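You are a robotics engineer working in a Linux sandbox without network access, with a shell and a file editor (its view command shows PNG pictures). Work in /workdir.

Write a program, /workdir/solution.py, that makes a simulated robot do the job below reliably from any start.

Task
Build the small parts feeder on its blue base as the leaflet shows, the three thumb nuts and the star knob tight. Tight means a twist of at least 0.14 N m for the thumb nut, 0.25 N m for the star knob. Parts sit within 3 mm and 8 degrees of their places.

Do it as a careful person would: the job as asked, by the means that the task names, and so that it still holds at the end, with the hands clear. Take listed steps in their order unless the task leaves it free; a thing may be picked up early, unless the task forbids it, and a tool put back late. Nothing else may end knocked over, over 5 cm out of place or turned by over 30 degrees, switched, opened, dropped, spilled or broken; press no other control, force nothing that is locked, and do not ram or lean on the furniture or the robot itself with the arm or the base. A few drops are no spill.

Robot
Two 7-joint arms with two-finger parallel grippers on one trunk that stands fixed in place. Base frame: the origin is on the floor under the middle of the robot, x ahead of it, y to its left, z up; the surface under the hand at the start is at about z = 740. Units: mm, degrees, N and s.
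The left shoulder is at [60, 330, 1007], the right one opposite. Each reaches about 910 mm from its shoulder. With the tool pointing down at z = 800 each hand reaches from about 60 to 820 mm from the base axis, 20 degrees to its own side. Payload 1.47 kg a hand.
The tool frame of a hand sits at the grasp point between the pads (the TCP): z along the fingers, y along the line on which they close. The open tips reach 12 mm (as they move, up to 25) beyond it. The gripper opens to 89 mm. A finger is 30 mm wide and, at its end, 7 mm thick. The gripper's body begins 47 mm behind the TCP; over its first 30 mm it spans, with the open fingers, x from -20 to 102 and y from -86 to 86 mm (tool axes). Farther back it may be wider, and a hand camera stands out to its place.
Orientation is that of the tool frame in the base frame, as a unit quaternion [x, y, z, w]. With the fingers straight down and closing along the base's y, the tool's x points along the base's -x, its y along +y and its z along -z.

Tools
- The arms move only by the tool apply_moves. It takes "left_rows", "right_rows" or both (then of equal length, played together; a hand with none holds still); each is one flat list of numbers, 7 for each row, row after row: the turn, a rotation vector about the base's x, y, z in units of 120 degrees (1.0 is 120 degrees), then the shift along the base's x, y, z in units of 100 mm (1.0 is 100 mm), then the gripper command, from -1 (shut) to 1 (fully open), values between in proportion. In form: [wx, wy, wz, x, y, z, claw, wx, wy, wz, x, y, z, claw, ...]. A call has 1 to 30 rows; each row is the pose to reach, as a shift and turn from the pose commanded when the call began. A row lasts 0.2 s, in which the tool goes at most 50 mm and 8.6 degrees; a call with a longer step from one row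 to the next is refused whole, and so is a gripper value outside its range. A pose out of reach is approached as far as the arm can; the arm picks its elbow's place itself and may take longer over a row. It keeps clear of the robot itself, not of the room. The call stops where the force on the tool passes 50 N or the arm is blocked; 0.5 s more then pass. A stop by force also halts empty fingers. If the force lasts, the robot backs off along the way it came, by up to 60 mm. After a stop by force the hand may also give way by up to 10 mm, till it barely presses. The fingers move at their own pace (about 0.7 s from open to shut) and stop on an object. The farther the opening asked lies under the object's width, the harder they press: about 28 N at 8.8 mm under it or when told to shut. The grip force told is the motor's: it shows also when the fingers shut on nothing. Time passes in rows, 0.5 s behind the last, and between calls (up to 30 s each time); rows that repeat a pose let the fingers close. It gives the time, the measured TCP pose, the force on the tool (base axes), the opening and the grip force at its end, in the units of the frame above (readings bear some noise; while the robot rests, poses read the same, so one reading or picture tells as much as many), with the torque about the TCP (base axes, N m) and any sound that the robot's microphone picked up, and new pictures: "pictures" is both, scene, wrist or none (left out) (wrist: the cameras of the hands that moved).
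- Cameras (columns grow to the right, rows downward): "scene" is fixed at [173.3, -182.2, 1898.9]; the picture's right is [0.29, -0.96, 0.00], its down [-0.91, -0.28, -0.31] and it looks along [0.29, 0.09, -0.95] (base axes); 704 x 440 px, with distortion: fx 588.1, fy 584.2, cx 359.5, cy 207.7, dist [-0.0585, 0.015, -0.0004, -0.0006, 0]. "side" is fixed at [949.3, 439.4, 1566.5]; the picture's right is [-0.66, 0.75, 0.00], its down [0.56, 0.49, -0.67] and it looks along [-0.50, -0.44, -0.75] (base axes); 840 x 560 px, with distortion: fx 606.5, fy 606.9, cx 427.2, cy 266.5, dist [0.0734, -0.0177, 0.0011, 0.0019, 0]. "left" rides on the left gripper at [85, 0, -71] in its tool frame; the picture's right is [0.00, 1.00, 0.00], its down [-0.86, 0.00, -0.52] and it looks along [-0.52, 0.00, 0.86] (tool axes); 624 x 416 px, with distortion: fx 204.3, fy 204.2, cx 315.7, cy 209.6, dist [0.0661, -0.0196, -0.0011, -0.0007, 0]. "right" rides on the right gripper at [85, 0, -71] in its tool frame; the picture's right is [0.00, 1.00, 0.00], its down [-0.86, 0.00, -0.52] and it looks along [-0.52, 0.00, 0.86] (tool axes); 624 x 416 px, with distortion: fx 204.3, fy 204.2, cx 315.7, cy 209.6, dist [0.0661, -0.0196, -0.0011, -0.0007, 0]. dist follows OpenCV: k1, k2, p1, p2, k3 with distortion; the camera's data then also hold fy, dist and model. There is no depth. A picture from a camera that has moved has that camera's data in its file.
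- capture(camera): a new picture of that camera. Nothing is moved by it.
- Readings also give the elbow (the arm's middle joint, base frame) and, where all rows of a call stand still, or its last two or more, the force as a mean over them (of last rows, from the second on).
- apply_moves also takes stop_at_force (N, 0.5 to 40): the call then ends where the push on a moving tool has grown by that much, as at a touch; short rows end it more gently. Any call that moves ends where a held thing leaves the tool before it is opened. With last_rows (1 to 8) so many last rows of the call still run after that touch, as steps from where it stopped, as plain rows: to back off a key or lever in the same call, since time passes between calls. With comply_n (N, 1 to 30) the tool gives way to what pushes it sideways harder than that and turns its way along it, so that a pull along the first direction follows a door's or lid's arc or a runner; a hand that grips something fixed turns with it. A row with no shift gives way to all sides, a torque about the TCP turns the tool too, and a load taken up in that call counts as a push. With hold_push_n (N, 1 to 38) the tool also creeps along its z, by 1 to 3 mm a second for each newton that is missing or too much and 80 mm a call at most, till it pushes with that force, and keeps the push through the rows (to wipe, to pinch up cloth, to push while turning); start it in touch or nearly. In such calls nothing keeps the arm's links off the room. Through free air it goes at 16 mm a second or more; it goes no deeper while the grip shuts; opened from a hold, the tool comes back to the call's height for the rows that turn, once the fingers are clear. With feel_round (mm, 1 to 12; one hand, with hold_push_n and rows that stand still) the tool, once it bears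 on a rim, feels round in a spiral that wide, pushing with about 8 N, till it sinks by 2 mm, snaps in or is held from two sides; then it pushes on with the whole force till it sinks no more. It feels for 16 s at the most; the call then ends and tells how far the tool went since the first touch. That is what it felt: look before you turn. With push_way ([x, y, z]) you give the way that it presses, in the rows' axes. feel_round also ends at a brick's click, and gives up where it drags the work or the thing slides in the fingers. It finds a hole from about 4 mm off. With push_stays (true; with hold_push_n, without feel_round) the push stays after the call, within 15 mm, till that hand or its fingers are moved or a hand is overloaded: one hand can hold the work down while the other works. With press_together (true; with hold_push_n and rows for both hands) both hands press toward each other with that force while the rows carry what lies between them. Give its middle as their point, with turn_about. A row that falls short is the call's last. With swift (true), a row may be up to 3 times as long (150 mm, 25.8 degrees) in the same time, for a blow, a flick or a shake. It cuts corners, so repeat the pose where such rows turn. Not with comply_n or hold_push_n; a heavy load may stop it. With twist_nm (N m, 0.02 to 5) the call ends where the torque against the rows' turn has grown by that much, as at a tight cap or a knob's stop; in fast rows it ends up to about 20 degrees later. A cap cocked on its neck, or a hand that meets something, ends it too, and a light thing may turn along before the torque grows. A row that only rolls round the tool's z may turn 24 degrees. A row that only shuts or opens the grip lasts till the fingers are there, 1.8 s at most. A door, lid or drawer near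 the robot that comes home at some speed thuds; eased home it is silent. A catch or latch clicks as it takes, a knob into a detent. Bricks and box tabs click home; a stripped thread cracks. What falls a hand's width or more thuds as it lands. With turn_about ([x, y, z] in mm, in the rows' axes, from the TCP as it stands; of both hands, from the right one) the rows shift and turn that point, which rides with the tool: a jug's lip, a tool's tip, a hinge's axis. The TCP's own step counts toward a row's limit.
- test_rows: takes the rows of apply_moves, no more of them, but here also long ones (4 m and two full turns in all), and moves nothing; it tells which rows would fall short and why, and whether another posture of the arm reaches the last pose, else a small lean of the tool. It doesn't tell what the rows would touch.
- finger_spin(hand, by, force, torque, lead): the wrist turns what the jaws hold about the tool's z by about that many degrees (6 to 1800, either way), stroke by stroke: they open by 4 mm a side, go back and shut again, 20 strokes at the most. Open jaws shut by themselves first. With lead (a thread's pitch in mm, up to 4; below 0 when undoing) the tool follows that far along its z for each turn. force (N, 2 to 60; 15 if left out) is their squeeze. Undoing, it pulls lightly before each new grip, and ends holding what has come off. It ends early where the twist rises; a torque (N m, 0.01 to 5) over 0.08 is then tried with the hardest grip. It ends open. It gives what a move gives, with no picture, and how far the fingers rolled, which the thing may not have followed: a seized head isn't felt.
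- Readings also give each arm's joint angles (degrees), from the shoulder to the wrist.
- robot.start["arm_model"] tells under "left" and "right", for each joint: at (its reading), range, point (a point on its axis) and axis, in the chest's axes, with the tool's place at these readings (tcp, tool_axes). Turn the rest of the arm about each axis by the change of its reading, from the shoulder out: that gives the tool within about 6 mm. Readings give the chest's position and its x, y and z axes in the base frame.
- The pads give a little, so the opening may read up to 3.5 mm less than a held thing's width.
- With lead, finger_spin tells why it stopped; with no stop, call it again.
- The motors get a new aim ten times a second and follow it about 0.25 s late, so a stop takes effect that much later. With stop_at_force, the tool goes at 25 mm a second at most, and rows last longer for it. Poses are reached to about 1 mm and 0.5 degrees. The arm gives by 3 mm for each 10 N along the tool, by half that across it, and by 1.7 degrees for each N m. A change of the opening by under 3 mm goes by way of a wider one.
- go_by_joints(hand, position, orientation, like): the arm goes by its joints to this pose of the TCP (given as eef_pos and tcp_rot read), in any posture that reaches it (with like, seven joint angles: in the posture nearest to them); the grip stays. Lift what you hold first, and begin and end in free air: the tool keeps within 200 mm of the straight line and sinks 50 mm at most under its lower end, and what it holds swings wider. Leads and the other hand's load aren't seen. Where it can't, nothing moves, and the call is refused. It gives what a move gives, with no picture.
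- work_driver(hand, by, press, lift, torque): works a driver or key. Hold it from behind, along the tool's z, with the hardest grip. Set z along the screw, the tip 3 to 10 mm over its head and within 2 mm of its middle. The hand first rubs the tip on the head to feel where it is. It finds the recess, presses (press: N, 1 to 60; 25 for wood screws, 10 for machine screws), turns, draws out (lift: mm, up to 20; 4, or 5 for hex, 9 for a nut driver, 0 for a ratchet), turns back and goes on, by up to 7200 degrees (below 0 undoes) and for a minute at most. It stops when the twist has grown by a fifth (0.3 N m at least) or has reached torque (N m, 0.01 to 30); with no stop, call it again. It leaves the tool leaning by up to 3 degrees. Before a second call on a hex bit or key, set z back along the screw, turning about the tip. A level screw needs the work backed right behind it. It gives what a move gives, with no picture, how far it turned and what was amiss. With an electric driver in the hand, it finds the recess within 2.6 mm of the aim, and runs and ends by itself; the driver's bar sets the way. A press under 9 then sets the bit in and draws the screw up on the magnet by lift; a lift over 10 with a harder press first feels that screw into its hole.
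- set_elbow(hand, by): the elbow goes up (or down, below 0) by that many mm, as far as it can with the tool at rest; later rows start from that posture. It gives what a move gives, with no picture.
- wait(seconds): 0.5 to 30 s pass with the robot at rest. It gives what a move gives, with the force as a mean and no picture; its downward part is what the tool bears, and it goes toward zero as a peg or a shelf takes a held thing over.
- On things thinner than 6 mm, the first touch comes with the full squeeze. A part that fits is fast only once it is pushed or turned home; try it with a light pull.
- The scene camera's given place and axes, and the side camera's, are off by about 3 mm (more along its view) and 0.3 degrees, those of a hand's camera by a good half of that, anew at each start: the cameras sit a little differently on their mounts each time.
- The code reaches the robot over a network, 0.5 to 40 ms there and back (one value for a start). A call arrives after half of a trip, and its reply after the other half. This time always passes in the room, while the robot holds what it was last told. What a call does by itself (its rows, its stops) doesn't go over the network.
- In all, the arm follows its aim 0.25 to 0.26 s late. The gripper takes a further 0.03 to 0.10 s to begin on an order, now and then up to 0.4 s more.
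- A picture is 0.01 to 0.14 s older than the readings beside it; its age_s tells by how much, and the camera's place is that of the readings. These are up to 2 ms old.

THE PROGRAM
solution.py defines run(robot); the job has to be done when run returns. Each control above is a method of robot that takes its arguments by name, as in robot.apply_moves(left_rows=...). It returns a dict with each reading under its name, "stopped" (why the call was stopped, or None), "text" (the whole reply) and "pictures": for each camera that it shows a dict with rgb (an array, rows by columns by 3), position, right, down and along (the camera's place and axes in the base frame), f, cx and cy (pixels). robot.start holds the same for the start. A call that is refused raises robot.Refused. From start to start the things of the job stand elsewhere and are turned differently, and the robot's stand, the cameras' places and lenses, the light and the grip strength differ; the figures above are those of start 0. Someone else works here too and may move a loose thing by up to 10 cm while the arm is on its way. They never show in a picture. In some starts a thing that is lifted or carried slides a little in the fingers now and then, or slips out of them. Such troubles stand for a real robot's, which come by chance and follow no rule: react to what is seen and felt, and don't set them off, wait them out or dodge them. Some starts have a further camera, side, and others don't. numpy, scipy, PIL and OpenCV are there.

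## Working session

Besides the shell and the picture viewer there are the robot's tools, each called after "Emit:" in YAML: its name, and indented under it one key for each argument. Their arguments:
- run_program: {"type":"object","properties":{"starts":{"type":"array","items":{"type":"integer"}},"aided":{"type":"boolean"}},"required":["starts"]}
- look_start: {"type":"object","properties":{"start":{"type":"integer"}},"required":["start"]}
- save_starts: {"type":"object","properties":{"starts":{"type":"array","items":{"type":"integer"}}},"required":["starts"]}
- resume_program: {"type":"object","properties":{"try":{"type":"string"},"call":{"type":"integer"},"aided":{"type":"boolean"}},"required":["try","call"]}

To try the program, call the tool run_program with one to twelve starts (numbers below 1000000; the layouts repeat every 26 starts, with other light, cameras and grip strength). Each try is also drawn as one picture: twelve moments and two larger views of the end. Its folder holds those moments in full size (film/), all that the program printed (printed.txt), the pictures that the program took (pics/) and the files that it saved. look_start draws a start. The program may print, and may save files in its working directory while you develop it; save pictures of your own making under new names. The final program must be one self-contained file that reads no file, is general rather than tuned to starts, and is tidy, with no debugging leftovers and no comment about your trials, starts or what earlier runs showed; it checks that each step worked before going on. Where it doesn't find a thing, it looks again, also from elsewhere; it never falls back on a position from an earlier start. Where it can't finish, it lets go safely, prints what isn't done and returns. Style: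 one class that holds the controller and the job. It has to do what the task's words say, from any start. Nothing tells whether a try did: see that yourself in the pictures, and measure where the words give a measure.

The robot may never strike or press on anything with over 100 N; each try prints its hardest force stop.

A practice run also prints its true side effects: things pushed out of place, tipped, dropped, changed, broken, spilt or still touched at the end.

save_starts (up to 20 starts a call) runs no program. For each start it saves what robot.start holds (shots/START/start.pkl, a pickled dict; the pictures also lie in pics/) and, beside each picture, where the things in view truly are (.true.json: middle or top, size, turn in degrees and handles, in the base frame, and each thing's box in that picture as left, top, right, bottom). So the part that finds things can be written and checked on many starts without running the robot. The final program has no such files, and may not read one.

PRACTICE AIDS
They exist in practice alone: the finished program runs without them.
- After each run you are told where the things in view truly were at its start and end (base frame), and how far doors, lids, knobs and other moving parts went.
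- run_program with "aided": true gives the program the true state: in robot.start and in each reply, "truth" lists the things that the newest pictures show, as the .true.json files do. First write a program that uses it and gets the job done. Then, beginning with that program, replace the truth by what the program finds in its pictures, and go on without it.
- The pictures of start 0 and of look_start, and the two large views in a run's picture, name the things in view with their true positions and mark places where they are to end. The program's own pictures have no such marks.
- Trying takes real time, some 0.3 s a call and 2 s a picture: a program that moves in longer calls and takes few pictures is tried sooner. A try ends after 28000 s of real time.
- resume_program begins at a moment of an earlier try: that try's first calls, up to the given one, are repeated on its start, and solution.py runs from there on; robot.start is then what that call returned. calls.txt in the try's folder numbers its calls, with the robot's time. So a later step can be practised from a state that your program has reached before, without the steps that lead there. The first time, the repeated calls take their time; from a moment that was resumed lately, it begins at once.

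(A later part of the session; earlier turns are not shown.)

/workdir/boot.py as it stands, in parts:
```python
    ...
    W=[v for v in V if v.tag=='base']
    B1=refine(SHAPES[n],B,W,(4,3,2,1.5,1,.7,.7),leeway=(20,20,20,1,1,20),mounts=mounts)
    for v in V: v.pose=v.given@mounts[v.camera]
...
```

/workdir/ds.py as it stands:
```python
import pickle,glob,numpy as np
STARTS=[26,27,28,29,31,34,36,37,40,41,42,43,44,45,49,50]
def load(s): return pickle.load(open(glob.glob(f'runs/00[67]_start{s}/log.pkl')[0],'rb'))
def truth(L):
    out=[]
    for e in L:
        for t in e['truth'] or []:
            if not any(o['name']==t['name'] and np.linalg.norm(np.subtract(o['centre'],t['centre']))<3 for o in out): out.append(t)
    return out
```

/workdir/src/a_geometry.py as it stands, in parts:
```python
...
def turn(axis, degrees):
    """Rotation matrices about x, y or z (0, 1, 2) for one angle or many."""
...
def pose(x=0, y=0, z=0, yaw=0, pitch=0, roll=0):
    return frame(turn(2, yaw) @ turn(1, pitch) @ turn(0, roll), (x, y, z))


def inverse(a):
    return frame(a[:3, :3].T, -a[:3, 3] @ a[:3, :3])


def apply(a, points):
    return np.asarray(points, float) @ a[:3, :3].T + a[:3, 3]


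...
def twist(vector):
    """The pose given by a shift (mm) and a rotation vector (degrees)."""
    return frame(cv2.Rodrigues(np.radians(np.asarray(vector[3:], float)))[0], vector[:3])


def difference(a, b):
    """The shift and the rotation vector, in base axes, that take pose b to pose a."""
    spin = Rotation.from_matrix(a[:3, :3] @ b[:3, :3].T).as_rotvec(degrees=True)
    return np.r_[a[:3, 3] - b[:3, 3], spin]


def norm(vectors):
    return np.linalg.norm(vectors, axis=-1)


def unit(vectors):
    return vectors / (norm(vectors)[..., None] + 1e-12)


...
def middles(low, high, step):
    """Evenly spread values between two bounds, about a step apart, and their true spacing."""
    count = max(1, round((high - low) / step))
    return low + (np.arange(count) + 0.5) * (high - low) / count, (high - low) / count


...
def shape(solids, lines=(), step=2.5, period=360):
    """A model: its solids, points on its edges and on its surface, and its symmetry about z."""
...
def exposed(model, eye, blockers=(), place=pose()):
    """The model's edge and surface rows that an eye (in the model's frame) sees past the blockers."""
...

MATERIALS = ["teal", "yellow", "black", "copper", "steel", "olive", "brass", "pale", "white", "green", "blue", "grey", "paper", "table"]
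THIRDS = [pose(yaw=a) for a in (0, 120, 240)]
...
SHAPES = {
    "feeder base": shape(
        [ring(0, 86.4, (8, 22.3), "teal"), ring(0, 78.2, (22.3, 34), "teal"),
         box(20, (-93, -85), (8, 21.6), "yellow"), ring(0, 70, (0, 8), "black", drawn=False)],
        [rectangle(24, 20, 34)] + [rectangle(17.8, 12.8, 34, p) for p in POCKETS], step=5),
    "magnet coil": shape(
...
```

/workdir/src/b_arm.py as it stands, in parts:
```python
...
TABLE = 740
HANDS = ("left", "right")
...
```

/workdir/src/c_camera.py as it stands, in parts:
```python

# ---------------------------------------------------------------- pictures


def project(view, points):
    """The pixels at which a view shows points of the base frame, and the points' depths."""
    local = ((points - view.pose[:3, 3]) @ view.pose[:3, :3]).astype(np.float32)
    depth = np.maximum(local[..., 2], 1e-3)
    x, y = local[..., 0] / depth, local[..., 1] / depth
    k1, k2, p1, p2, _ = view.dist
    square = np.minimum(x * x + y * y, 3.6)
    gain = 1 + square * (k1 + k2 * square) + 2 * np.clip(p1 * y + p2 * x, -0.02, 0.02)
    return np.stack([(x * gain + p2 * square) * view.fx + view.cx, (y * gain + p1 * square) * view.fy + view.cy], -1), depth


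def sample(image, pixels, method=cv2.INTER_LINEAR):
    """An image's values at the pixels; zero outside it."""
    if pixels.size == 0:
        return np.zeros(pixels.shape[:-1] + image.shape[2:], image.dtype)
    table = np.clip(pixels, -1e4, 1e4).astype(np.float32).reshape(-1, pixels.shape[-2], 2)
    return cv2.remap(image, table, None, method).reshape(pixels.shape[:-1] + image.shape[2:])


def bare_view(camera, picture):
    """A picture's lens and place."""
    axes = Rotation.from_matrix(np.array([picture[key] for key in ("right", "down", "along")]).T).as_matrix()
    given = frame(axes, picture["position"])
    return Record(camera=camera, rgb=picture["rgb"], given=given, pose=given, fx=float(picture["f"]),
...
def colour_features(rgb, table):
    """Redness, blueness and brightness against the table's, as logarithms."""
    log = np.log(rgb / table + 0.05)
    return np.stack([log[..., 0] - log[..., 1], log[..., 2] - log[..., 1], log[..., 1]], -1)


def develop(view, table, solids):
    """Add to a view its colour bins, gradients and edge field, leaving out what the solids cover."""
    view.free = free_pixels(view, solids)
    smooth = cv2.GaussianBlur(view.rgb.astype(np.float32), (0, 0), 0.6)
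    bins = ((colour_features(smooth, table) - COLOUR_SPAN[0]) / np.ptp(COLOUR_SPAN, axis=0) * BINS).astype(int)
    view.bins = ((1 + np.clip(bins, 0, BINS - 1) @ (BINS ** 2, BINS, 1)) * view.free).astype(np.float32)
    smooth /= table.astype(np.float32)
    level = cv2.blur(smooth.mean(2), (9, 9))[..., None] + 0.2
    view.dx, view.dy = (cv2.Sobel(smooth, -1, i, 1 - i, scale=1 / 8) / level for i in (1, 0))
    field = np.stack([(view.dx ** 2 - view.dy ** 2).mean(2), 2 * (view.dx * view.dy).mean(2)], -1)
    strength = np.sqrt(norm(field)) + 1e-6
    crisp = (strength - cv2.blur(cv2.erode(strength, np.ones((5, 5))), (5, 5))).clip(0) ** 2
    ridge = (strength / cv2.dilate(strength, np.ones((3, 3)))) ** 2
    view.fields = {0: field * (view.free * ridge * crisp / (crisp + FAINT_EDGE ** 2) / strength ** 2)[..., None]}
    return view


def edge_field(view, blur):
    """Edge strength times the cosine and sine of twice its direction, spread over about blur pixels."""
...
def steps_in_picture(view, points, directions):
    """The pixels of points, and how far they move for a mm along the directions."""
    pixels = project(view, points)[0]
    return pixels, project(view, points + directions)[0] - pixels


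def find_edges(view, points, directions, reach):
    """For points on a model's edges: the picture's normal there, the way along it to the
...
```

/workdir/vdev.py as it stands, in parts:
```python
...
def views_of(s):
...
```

View /workdir/v/a.png

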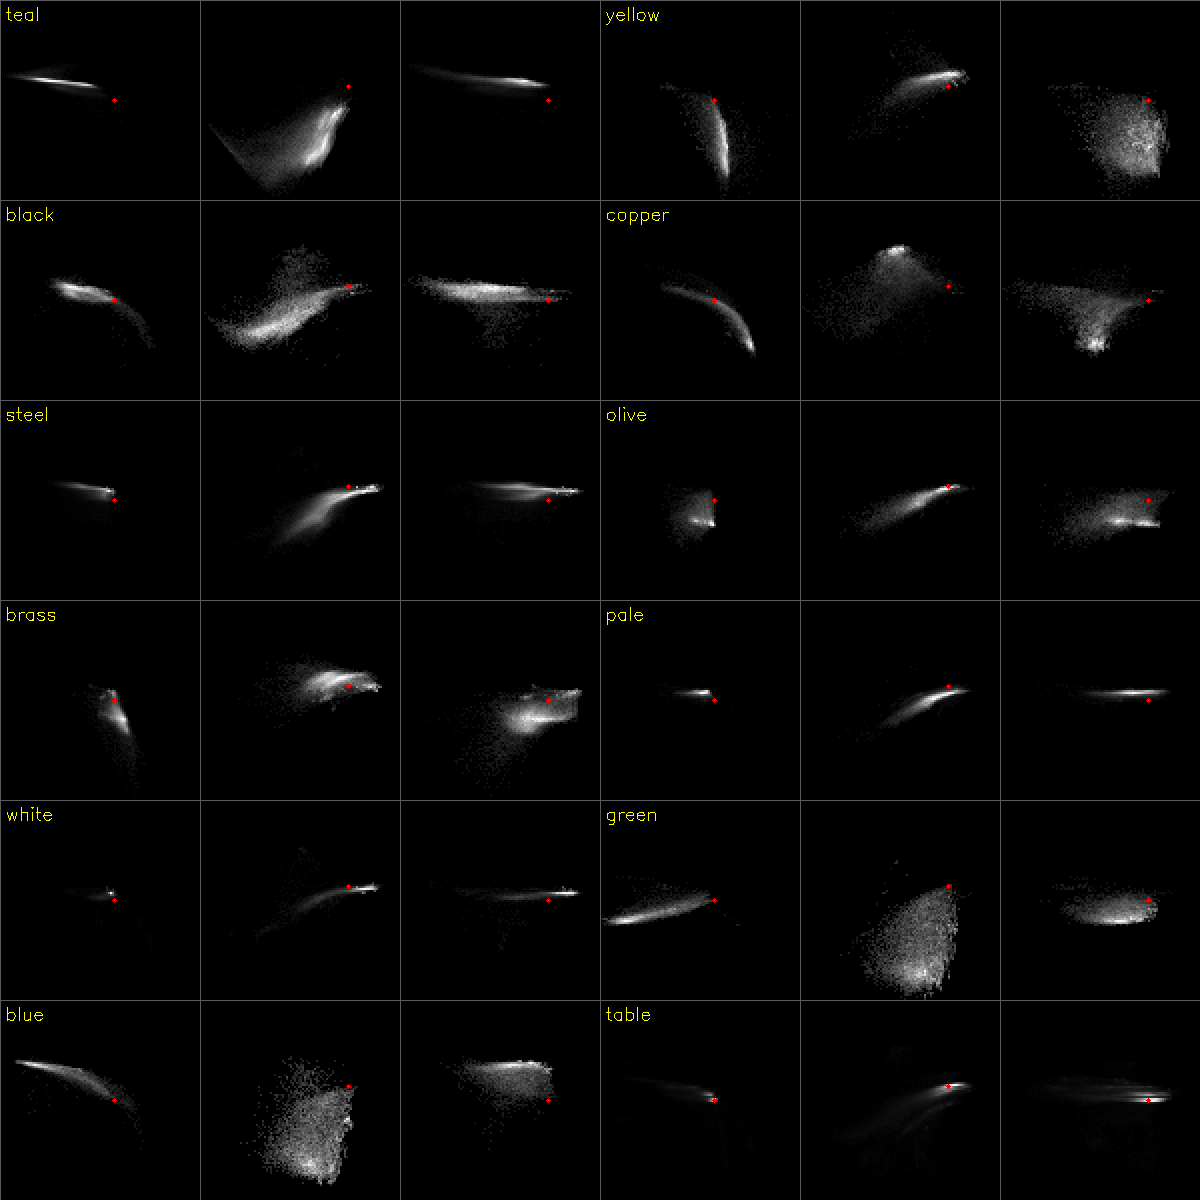

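```bash
cd /workdir && export OMP_NUM_THREADS=1 OPENBLAS_NUM_THREADS=1; sed -i 's/leeway=(20,20,20,1,1,20)/leeway=(20,20,.1,.3,.3,20)/' boot.py && (python3 boot.py 0 & python3 boot.py 1; wait) | cut -c1-140 | head -6; cat > learn.py <<'E'
from vdev import *
import pickle,collections
O={**pickle.load(open('boot0.pkl','rb')),**pickle.load(open('boot1.pkl','rb'))}
D=collections.defaultdict(list)
for s,o in O.items():
    for n,P,P1,c,k in o['fits']:
        d=difference(P1,P);D[n].append(np.r_[d[:2]@P[:2,:2],d[2:]])
for n,d in D.items(): print(n,len(d),np.median(d,0),np.std(d,0))
C=np.vstack([f[3] for o in O.values() for f in o['fits']]);tab=np.vstack([o['tab'] for o in O.values()])
def tfit(x,w,nu=4):
    m=np.median(x,0);S=np.cov(x.T)/4
    for i in range(40):
        d=x-m;q=(d@np.linalg.inv(S)*d).sum(1);u=w*(nu+3)/(nu+q);m=(u[:,None]*x).sum(0)/u.sum();S=(d.T*u)@d/w.sum()
    return m,S
for k,name in enumerate(MATERIALS):
    c=C[C[:,3]==k]
    if name=='table': x=tab[(np.abs(tab[:,1]+.03*tab[:,2])<.06)&(tab[:,2]>-1.2)];c=np.c_[x,x[:,:2]*0+1]
    if name=='grey': x=tab[(tab[:,1]>.06)&(tab[:,1]<.2)&(tab[:,2]>-1)];c=np.c_[x,x[:,:2]*0+1]
    if name=='copper': c=c[c[:,0]>0.1]
    if name=='black': c=c[c[:,1]>-.05]
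    if name=='olive': c=c[c[:,1]<-.15]
    if name=='brass': c=c[c[:,1]<-.1]
    if name=='white': c=c[c[:,2]>-.3]
    if len(c)==0: continue
    m,S=tfit(c[:,:3],c[:,4])
    # brightness; redness given brightness; blueness given brightness and redness
    o=[2,0,1];m=m[o];L=np.linalg.cholesky(S[np.ix_(o,o)])
    print(f'    "{name}": ({m[0]:.2f}, {m[1]:.2f}, {m[2]:.2f}, '+', '.join(f'{v:.3f}' for v in L[np.tril_indices(3)])+'),')
E
python3 learn.py
```

```text
26 base [ 0.15 -0.04 -0.01  0.13  0.01  0.12] L [ 0.95  1.26 -2.03 -0.02  0.18  0.05] R [ 1.01  0.45 -3.94 -0.13  0.03  0.14] 0.49
28 base [ 0.15  0.06 -0.03 -0.02  0.25  0.11] L [-0.5  -0.33 -4.88 -0.22  0.29 -0.08] R [ 0.59  1.18 -0.75 -0.14  0.11  0.07] 0.45
31 base [-0.1   0.11  0.01  0.07  0.01  0.11] L [ 1.29  2.66 -3.09  0.12 -0.18  0.02] R [-0.96  0.68 -1.12 -0.15  0.03  0.02] 0.43
36 base [-0.02  0.95 -0.03 -0.03 -0.01  0.07] L [-0.35  1.29 -6.03  0.01  0.15 -0.09] R [ 0.65  0.98 -1.13 -0.15 -0.15  0.18] 0.38
40 base [-0.24  0.27  0.02  0.08  0.06  0.21] L [-0.09 -0.8  -2.34 -0.26 -0.05  0.11] R [-0.11  1.25 -5.73 -0.03  0.2  -0.03] 0.27
42 base [-0.08  0.17 -0.06 -0.02  0.16  0.  ] L [-0.6   0.11  0.38 -0.28  0.13 -0.05] R [ 0.98  1.31 -3.74  0.06 -0.04  0.01] 0.4
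feeder base 16 [-0.15  0.03 -0.01  0.04  0.04  0.03] [0.3  0.26 0.15 0.09 0.15 0.16]
magnet coil 16 [ 0.38  0.21  0.61  0.11  0.   -0.01] [0.58 0.58 0.46 0.32 0.35 0.46]
spring pack 40 [ 0.22  0.07  0.49 -0.05  0.05  0.1 ] [0.41 0.45 0.44 0.36 0.29 0.99]
drive plate 16 [-0.04 -0.07  1.15  0.14 -0.   -0.78] [0.66 0.71 0.4  0.22 0.29 0.31]
drive cover 16 [ 0.21 -0.34  0.71 -0.08  0.14  0.  ] [0.59 0.76 0.4  0.18 0.18 0.  ]
feeder bowl 16 [ 0.76  0.3   0.19  0.2  -0.08 -0.09] [0.58 0.52 0.3  0.19 0.28 0.18]
centre cone 16 [-0.18  0.06  0.3   0.58  0.23 -0.  ] [0.83 0.69 0.42 0.37 0.16 0.  ]
clamp washer 16 [ 0.08  0.09  0.32  0.29 -0.08  0.  ] [0.55 0.38 0.51 0.38 0.26 0.  ]
track wiper 13 [ 0.06  0.23  0.28 -0.17  0.    0.31] [0.86 0.82 0.7  0.53 0.4  0.82]
air jet 10 [ 0.12 -0.11  0.41 -0.17  0.03  0.21] [0.42 0.66 0.53 0.12 0.26 0.85]
thumb nut 38 [ 0.24  0.19  0.85  0.01  0.02 -0.  ] [0.59 0.46 0.47 0.12 0.16 0.  ]
light gate 12 [-0.57  0.26 -0.26 -0.16 -0.08  0.55] [0.64 0.57 0.47 0.32 0.35 0.87]
    "teal": (-0.52, -0.76, 0.29, 0.211, 0.158, 0.157, -0.019, -0.023, 0.011),
    "yellow": (-0.17, 0.12, -0.71, 0.224, 0.040, 0.043, 0.002, -0.176, 0.166),
    "black": (-1.10, -0.47, 0.15, 0.360, 0.135, 0.102, -0.011, -0.048, 0.040),
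    "copper": (-0.91, 0.43, -0.56, 0.135, -0.004, 0.098, 0.049, -0.169, 0.057),
    "steel": (-0.13, -0.20, 0.16, 0.336, 0.125, 0.064, -0.012, -0.032, 0.027),
    "olive": (-0.37, -0.15, -0.33, 0.288, 0.101, 0.040, -0.010, -0.013, 0.061),
    "brass": (-0.26, 0.09, -0.31, 0.224, 0.022, 0.058, 0.031, -0.067, 0.054),
    "pale": (-0.21, -0.17, 0.12, 0.195, 0.058, 0.029, 0.006, -0.007, 0.015),
    "white": (0.28, -0.04, 0.11, 0.118, 0.010, 0.013, 0.001, -0.005, 0.011),
    "green": (-0.44, -0.98, -0.26, 0.257, 0.078, 0.298, 0.019, 0.078, 0.039),
    "blue": (-0.58, -0.85, 0.49, 0.272, 0.049, 0.293, 0.002, -0.100, 0.040),
    "grey": (-0.04, -0.08, 0.09, 0.156, 0.039, 0.025, -0.002, -0.010, 0.011),
    "table": (0.04, -0.00, -0.00, 0.113, 0.021, 0.013, 0.000, -0.002, 0.011),
```

```bash
cd /workdir && export OMP_NUM_THREADS=1 OPENBLAS_NUM_THREADS=1; cat > caltest.py <<'E'
from vdev import *
import pickle
O={**pickle.load(open('boot0.pkl','rb')),**pickle.load(open('boot1.pkl','rb'))}
from scipy.optimize import least_squares
for s in ds.STARTS[int(sys.argv[1]):8:2]:
    V,T=views_of(s);o=O[s];mounts=o['mounts'];res=[]
    V=[v for v in V if v.camera in HANDS and v.tag!='park']
    for v in V: v.pose=v.given@mounts[v.camera]
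    items=[(SHAPES[n],P1) for n,P,P1,c,k in o['fits'] if n in('feeder base','magnet coil','drive plate','feeder bowl','centre cone','spring pack')]
    obs=[]
    for v in V:
        for i,(m,P) in enumerate(items):
            e=exposed(m,apply(inverse(P),v.pose[:3,3]))[0];p=apply(P,e[:,:3])
            n,miss,w=find_edges(v,p,e[:,3:6]@P[:3,:3].T,1.0);k=w>.3
            if k.sum()>10: obs.append((v,i,e[k,:3],n[k],project(v,p[k])[0]+n[k]*miss[k,None],w[k]))
    def proj64(v,Tc,p,f,cx,cy):
        q=apply(inverse(Tc),p);x=q[:,0]/q[:,2];y=q[:,1]/q[:,2];k1,k2,p1,p2,_=v.dist;r=x*x+y*y;g=1+r*(k1+k2*r)+2*(p1*y+p2*x)
        return np.c_[(x*g+p2*r)*v.fx*f+v.cx+cx,(y*g+p1*r)*v.fy*f+v.cy+cy]
    def fun(x):
        out=[]
        M={h:mounts[h]@twist(x[j*9:j*9+6]) for j,h in enumerate(HANDS)}
        Ps=[P@twist(np.r_[x[18+i*4:20+i*4],0,0,0,x[20+i*4]])@np.diag([1+x[21+i*4]/100]*2+[1,1]) for i,(m,P) in enumerate(items)]
        for v,i,p,n,tg,w in obs:
            j=HANDS.index(v.camera)*9
            out.append(((proj64(v,v.given@M[v.camera],apply(Ps[i],p),1+x[j+6]/100,x[j+7],x[j+8])-tg)*n).sum(1)*w**.5)
        return np.r_[np.concatenate(out),x*.1]
    r=least_squares(fun,np.zeros(18+4*len(items)),loss='soft_l1',f_scale=.3,max_nfev=6)
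    print(s,[ (difference(mounts[h]@twist(r.x[j*9:j*9+6]),np.eye(4)),r.x[j*9+6:j*9+9]) for j,h in enumerate(HANDS)],'scale',r.x[21::4],np.median(np.abs(r.fun)).round(2))
E
(python3 caltest.py 0 & python3 caltest.py 1; wait) | sed 's/array//g'
```

```text
26 [(([ 1.14,  1.26, -1.63, -0.02,  0.12,  0.1 ]), ([-0.06, -0.03,  0.01])), (([ 0.71,  0.85, -3.84, -0.12,  0.03,  0.19]), ([ 0.11, -0.42,  0.49]))] scale [-0.14 -1.07 -1.43 -0.66 -0.13 -0.33  0.42] 0.33
28 [(([-0.14,  0.15, -3.7 ,  0.  ,  0.2 , -0.05]), ([-0.49, -0.02, -0.17])), (([ 0.67,  1.6 , -0.63, -0.05,  0.06,  0.02]), ([ 0.15, -0.2 ,  0.07]))] scale [-0.24 -1.16 -1.36 -1.31 -1.67 -0.23 -0.26 -0.12] 0.3
31 [(([ 0.23,  2.58, -3.6 , -0.02, -0.03, -0.  ]), ([ 0.47, -0.53,  0.39])), (([-0.77,  1.29, -0.02,  0.06,  0.03,  0.01]), ([-0.24,  0.21, -0.13]))] scale [-0.31 -2.17 -0.28 -0.33 -0.15 -0.18  0.23] 0.31
36 [(([-0.47,  1.38, -5.33,  0.13,  0.1 , -0.18]), ([-0.2 , -0.38, -0.29])), (([ 0.57,  1.37, -0.93, -0.11, -0.15,  0.13]), ([ 0.1 , -0.25,  0.26]))] scale [-0.2  -0.79 -1.08 -0.64 -1.31 -0.17 -0.43 -0.17] 0.33
27 [(([-0.46,  1.26, -1.34, -0.2 , -0.04,  0.11]), ([-0.06,  0.13, -0.29])), (([ 0.39,  0.45, -2.95, -0.35, -0.05,  0.03]), ([ 0.17, -0.41,  0.34]))] scale [-0.3  -1.18 -1.68 -1.54 -0.63  0.08 -0.5   0.12] 0.3
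29 [(([-1.01,  1.34, -1.35, -0.15, -0.11,  0.08]), ([ 0.21, -0.26,  0.29])), (([-1.77,  1.36, -4.36, -0.07,  0.12, -0.01]), ([-0.03, -0.05,  0.42]))] scale [-0.26 -1.65 -1.49 -1.88 -0.66 -0.29 -0.28  0.31] 0.3
34 [(([0.46, 1.02, 1.07, 0.27, 0.  , 0.1 ]), ([ 0.14, -0.01, -0.64])), (([ 0.39, -1.04, -3.35, -0.41, -0.15, -0.01]), ([-0.15, -0.03,  0.22]))] scale [-0.21 -0.86  0.03 -1.59 -1.1  -0.19  0.1  -0.51] 0.34
37 [(([ 0.25,  1.46,  0.21, -0.3 , -0.03,  0.1 ]), ([ 0.26, -0.15,  0.23])), (([ 0.58,  1.59, -4.29, -0.15,  0.27, -0.01]), ([-0.02,  0.24,  0.54]))] scale [-0.27 -1.57 -1.3  -0.52 -0.52 -0.32 -0.31  0.23] 0.32
```

```bash
cd /workdir && export OMP_NUM_THREADS=1 OPENBLAS_NUM_THREADS=1; python3 - <<'E'
s=open('src/a_geometry.py').read()
i=s.index('MATERIALS = [');j=s.index('\n',i)
s=s[:i]+'''# Each material's mean colour features, the lower triangle of their spread, and its share of a picture.
COLOURS = {
    "teal": (-0.55, -0.78, 0.29, 0.26, 0.16, 0.18, -0.02, -0.023, 0.025, 5),
    "yellow": (-0.17, 0.12, -0.75, 0.24, 0.04, 0.05, 0, -0.17, 0.15, 0.5),
    "black": (-1.25, -0.5, 0.16, 0.36, 0.12, 0.11, -0.01, -0.045, 0.04, 2),
    "copper": (-0.88, 0.43, -0.56, 0.2, 0, 0.1, 0.05, -0.16, 0.07, 0.5),
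    "steel": (-0.13, -0.2, 0.16, 0.34, 0.125, 0.065, -0.012, -0.032, 0.027, 4),
    "olive": (-0.4, -0.16, -0.34, 0.29, 0.1, 0.04, -0.01, -0.013, 0.06, 0.5),
    "brass": (-0.22, 0.09, -0.31, 0.25, 0.02, 0.055, 0.035, -0.06, 0.055, 0.5),
    "pale": (-0.12, -0.125, 0.105, 0.22, 0.06, 0.032, 0, -0.011, 0.016, 12),
    "white": (0.28, -0.04, 0.11, 0.15, 0.015, 0.018, 0, -0.005, 0.016, 1),
    "green": (-0.46, -1.0, -0.27, 0.26, 0.08, 0.28, 0.02, 0.07, 0.045, 0.5),
    "blue": (-0.6, -0.88, 0.53, 0.27, 0.05, 0.28, 0, -0.08, 0.045, 0.5),
    "table": (-0.06, -0.025, 0, 0.22, 0.06, 0.022, 0, -0.003, 0.016, 40),
}
MATERIALS = list(COLOURS)'''+s[j:]
s=s.replace('"grey"','"pale"').replace('"paper"','"pale"')
open('src/a_geometry.py','w').write(s)
s=open('src/c_camera.py').read()
s=s.replace('''# ---------------------------------------------------------------- pictures

''','''# ---------------------------------------------------------------- pictures

FAINT_EDGE = 0.015
COLOUR_SPAN = np.array([(-2.6, -1.8, -1.6), (0.9, 1.0, 1.0)])
BINS = np.array([32, 80, 120])


def colour_votes():
    """For each material and colour bin, how much that colour speaks for it (1) or against it (-1)."""
    axes = [middles(low, high, (high - low) / count)[0] for low, high, count in zip(*COLOUR_SPAN, BINS)]
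    colours = np.stack(np.meshgrid(*axes, indexing="ij"), -1).reshape(-1, 3)
    density = []
    for row in COLOURS.values():
        spread = np.zeros((3, 3))
        spread[np.tril_indices(3)] = row[3:9]
        misfit = norm((colours - row[:3]) @ np.linalg.inv(spread).T) ** 2
        density.append((1 + misfit / 5) ** -4 / np.linalg.det(spread))
    shares = np.array([row[9] for row in COLOURS.values()])
    anything = shares @ density / shares.sum() + 0.2
    votes = np.tanh(np.log(np.array(density) / anything) / 2)
    return np.c_[np.zeros(len(votes)), votes].astype(np.float32)


VOTES = colour_votes()

''')
s=s.replace('"""Redness, blueness and brightness against','"""Brightness, redness and blueness against').replace("[log[..., 0] - log[..., 1], log[..., 2] - log[..., 1], log[..., 1]]","[log[..., 1], log[..., 0] - log[..., 1], log[..., 2] - log[..., 1]]")
s=s.replace("@ (BINS ** 2, BINS, 1))","@ (BINS[1] * BINS[2], BINS[2], 1))")
open('src/c_camera.py','w').write(s)
E
cat > src/d_search.py <<'E'


# ---------------------------------------------------------------- finding a model in pictures

SPIRAL = np.arange(160)
DIRECTIONS = (turn(2, 137.508 * SPIRAL) @ turn(1, np.degrees(np.arccos(1 - (SPIRAL + 0.5) / 80))))[:, :, 2]
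BENCH = np.array([(170, -680), (980, 680)])


def draw_evenly(rows, weights, count):
    """So many rows, picked in proportion to the weights, each with an equal part of their sum."""
    marks = (np.arange(count) * 0.618034 + 0.3) % 1 * weights.sum()
    return np.c_[rows[np.searchsorted(np.cumsum(weights), marks)], np.full(count, weights.sum() / count)]


def showing(model, eye, count, blockers=(), place=pose()):
    """Weighted samples of the edges (point, direction) and the surface (point, material) that an eye sees."""
    edges, surface = exposed(model, eye, blockers, place)
    if len(edges) == 0 or len(surface) == 0:
        return np.zeros((count, 7)), np.zeros((count, 5))
    length = edges[:, 6] * norm(np.cross(edges[:, 3:6], unit(eye - edges[:, :3])))
    area = surface[:, 6] * (surface[:, 3:6] * unit(eye - surface[:, :3])).sum(1)
    return draw_evenly(edges[:, :6], length, count), draw_evenly(surface[:, [0, 1, 2, 7]], area, count)


def aspects(model):
    """The model's samples from all directions, and the length and area that it shows on average."""
    if not model.aspects:
        found = [showing(model, model.centre + way * (300 + model.radius), 64) for way in DIRECTIONS]
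        edges, surface = (np.array(part, np.float32) for part in zip(*found))
        model.aspects = edges, surface, edges[..., -1].sum(1).mean(), surface[..., -1].sum(1).mean()
    return model.aspects


def evidence(model, view, poses, edges, surface, blur):
    """How well a view bears out the samples at each pose, and how much of them it shows."""
    _, _, length, area = aspects(model)
    rotations, origins = poses[:, :3, :3].transpose(0, 2, 1), poses[:, None, :3, 3]
    pixels, depth = project(view, surface[..., :3] @ rotations + origins)
    scale = view.fx / np.maximum(np.median(depth[:, 0]), 60)
    bins = sample(view.bins, pixels, cv2.INTER_NEAREST).astype(int)
    colour = (VOTES[surface[..., 3].astype(int), bins] * surface[..., 4]).mean(1) * 64 / area
    shown = ((bins > 0) * surface[..., 4]).mean(1) * 64 / area
    pixels, step = steps_in_picture(view, edges[..., :3] @ rotations + origins, edges[..., 3:6] @ rotations)
    field, (x, y) = sample(edge_field(view, blur * scale), pixels), np.moveaxis(unit(step), -1, 0)
    lines = ((field[..., 0] * (y * y - x * x) - 2 * field[..., 1] * x * y) * edges[..., 6]).mean(1) * 64 / length
    weight = min(scale, 1.2) ** 2
    return weight * (2 * lines + colour), weight * shown


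def in_view(view, points):
    return sample(view.free, project(view, points)[0]) > 0.5


def rate(model, poses, views, blur, count=64):
    """The evidence for each of many poses; edges may be about blur mm off."""
    edges, surface, _, _ = aspects(model)
    poses, total = poses.astype(np.float32), np.zeros(len(poses))
    centres = poses[:, :3, :3] @ model.centre + poses[:, :3, 3]
    for view in views:
        pixels, depth = project(view, centres)
        margin = (model.radius * view.fx / depth)[:, None] / 2
        inside = ((pixels > -margin) & (pixels < view.rgb.shape[1::-1] + margin)).all(1) & (depth > 40)
        for chosen in np.array_split(np.flatnonzero(inside), inside.sum() // 4000 + 1) if inside.any() else ():
            way = (view.pose[:3, 3] - centres[chosen])[:, None] @ poses[chosen, :3, :3]
            side = (way[:, 0] @ DIRECTIONS.T).argmax(1)
            total[chosen] += evidence(model, view, poses[chosen], edges[side, :count], surface[side, :count], blur)[0]
    return total


def judge(model, place, views, blockers=(), blur=0.3):
    """The evidence for one pose with all that hides it taken into account, and how much of it shows."""
    total = np.zeros(2)
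    for view in views:
        edges, surface = showing(model, apply(inverse(place), view.pose[:3, 3]), 256, blockers, place)
        total += np.ravel(evidence(model, view, place[None], edges[None], surface[None], blur)) * 4
    return total


def nearest_views(views, point, count):
    """The views that show a point largest."""
    views = [view for view in views if in_view(view, point[None])[0]]
    return sorted(views, key=lambda view: norm(view.pose[:3, 3] - point) / view.fx)[:count]


def spread_over(rotations, anchor, spots):
    """All poses with one of the rotations that put a point of the model at one of the spots."""
    poses = np.tile(np.eye(4, dtype=np.float32), (len(rotations), len(spots), 1, 1))
    poses[..., :3, :3] = rotations[:, None]
    poses[..., :3, 3] = spots - (rotations @ anchor)[:, None]
    return poses.reshape(-1, 4, 4)


def lowest(model, poses):
    """The height of the model's lowest point at each pose."""
    return (poses[..., 2, :3] @ model.corners.T).min(-1) + poses[..., 2, 3]


def grid_over(area, step, height=0):
    return np.stack(np.meshgrid(*(np.arange(a, b + 0.1, step) for a, b in np.transpose(area)), [height]), -1)[:, :, 0]


def distinct(model, poses, scores, count, apart):
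    """The best poses that lie so many mm apart from each other."""
    order = np.argsort(-scores)[:4000]
    probes = model.centre + np.eye(3)[3 - (3 if model.period == 360 else 1):] * model.radius * 0.6
    marks = (np.vstack([model.centre, probes]) @ poses[order, :3, :3].transpose(0, 2, 1) + poses[order, None, :3, 3])
    chosen, left = [], np.ones(len(order), bool)
    while left.any() and len(chosen) < count:
        chosen.append(left.argmax())
        left &= norm(marks - marks[chosen[-1]]).max(1) > apart
    return poses[order[chosen]].astype(float)


def climb(model, seeds, views, blurs, freedom, floor=None):
    """Improve poses by rounds of small random changes. Freedom weighs shifts and turns in the model's axes."""
    random = np.random.default_rng(0)
    pivot = pose(*model.centre)
    for blur in blurs:
        size = blur * np.asarray(freedom) * np.repeat([0.8, 70 / model.radius], 3)
        changes = np.array([pivot @ twist(v) @ inverse(pivot) for v in random.normal(size=(48, 6)) * size])
        changes[0] = np.eye(4)
        trials = seeds[:, None] @ changes
        if floor is not None:
            trials[..., 2, 3] += np.maximum(floor - lowest(model, trials), 0)
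        scores = rate(model, trials.reshape(-1, 4, 4), views, blur).reshape(len(seeds), -1)
        seeds = trials[np.arange(len(seeds)), scores.argmax(1)]
    return seeds, scores.max(1)


def colour_spots(views, material, area, count):
    """Places over the table where most views agree on a material's colour, best first."""
    best = None
    for height in TABLE + np.arange(6, 50, 8):
        grid = grid_over(area, 3, height)
        votes, weights = 0, 0.3
        for view in views:
            pixels, depth = project(view, grid)
            bins = sample(view.bins, pixels, cv2.INTER_NEAREST).astype(int)
            weight = np.minimum(view.fx / depth, 1) * (bins > 0)
            votes, weights = votes + weight * VOTES[MATERIALS.index(material), bins].clip(-0.3), weights + weight
        layer = np.dstack([cv2.GaussianBlur(votes / weights, (0, 0), 1.5), grid])
        best = layer if best is None else np.where(layer[..., :1] > best[..., :1], layer, best)
    score = best[..., 0].copy()
    peaks = best[(score == cv2.dilate(score, np.ones((11, 11)))) & (score > 0.02)]
    return peaks[np.argsort(-peaks[:, 0])[:count], 1:]
E
python3 - <<'E'
from vdev import *
import pickle
O={**pickle.load(open('boot0.pkl','rb')),**pickle.load(open('boot1.pkl','rb'))}
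V,T=views_of(40)
pal=np.array([(0,110,130),(255,255,0),(0,0,0),(200,80,0),(120,120,200),(110,130,0),(255,170,60),(170,170,170),(255,255,255),(0,255,0),(0,0,255),(120,90,70)])
def cl(v): return pal[VOTES[:,v.bins.astype(int)].argmax(0)].astype(np.uint8)
geo.wr('v/a.png',geo.grid([cl(V[6]),cl(V[16]),cl(V[7]),cl(V[0])[:416,:624]],2))
for v in V: v.pose=v.given@O[40]['mounts'][v.camera]
for m in('teal','olive','brass','copper','yellow','green','blue','black','white'):
    t=time.time();print(m,colour_spots(V,m,BENCH,6).tolist(),round(time.time()-t,2))
for t in T: print(t['name'],t['centre'],end='; ')
E
```

```text
teal [[476.0, -68.0, 786.0], [479.0, 25.0, 762.0], [428.0, -11.0, 778.0], [524.0, -23.0, 754.0], [410.0, -80.0, 746.0], [392.0, -53.0, 754.0]] 1.33
olive [[329.0, -143.0, 762.0], [419.0, 187.0, 770.0], [446.0, -137.0, 762.0]] 1.21
brass [[227.0, -11.0, 746.0], [311.0, -14.0, 754.0], [332.0, 109.0, 754.0], [371.0, -41.0, 762.0], [659.0, -164.0, 762.0], [620.0, -125.0, 754.0]] 1.15
copper [[605.0, -14.0, 754.0], [209.0, -68.0, 754.0], [896.0, 64.0, 778.0]] 1.32
yellow [[581.0, -131.0, 754.0], [371.0, -41.0, 762.0], [371.0, -17.0, 762.0], [227.0, -14.0, 746.0], [311.0, -14.0, 754.0], [332.0, 109.0, 754.0]] 1.02
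green [[332.0, -326.0, 754.0], [674.0, -110.0, 786.0], [170.0, -422.0, 778.0]] 1.21
blue [[218.0, -86.0, 754.0], [659.0, -125.0, 762.0]] 1.08
black [[170.0, -119.0, 746.0], [170.0, 10.0, 746.0], [191.0, 58.0, 746.0], [170.0, 73.0, 746.0], [191.0, 361.0, 746.0], [179.0, -359.0, 746.0]] 1.11
white [[578.0, 115.0, 754.0], [689.0, -50.0, 786.0], [605.0, 112.0, 746.0], [683.0, 79.0, 786.0], [671.0, -77.0, 786.0], [674.0, -206.0, 786.0]] 1.04
feeder base [457.0, -30.0, 757.0]; magnet coil [596.0, -15.0, 773.0]; spring pack [422.0, 184.0, 784.0]; spring pack [321.0, -145.0, 761.0]; spring pack [451.0, -124.0, 776.0]; drive plate [314.0, 451.0, 777.0]; drive cover [587.0, 315.0, 784.0]; small feeder bowl [543.0, -387.0, 762.0]; centre cone [593.0, 117.0, 749.0]; clamp washer [292.0, -205.0, 758.0]; track wiper [324.0, -318.0, 757.0]; air jet [218.0, -78.0, 749.0]; light gate [594.0, -129.0, 753.0]; thumb nut [312.0, -15.0, 755.0]; thumb nut [328.0, 109.0, 755.0]; thumb nut [227.0, -12.0, 747.0]; 
```

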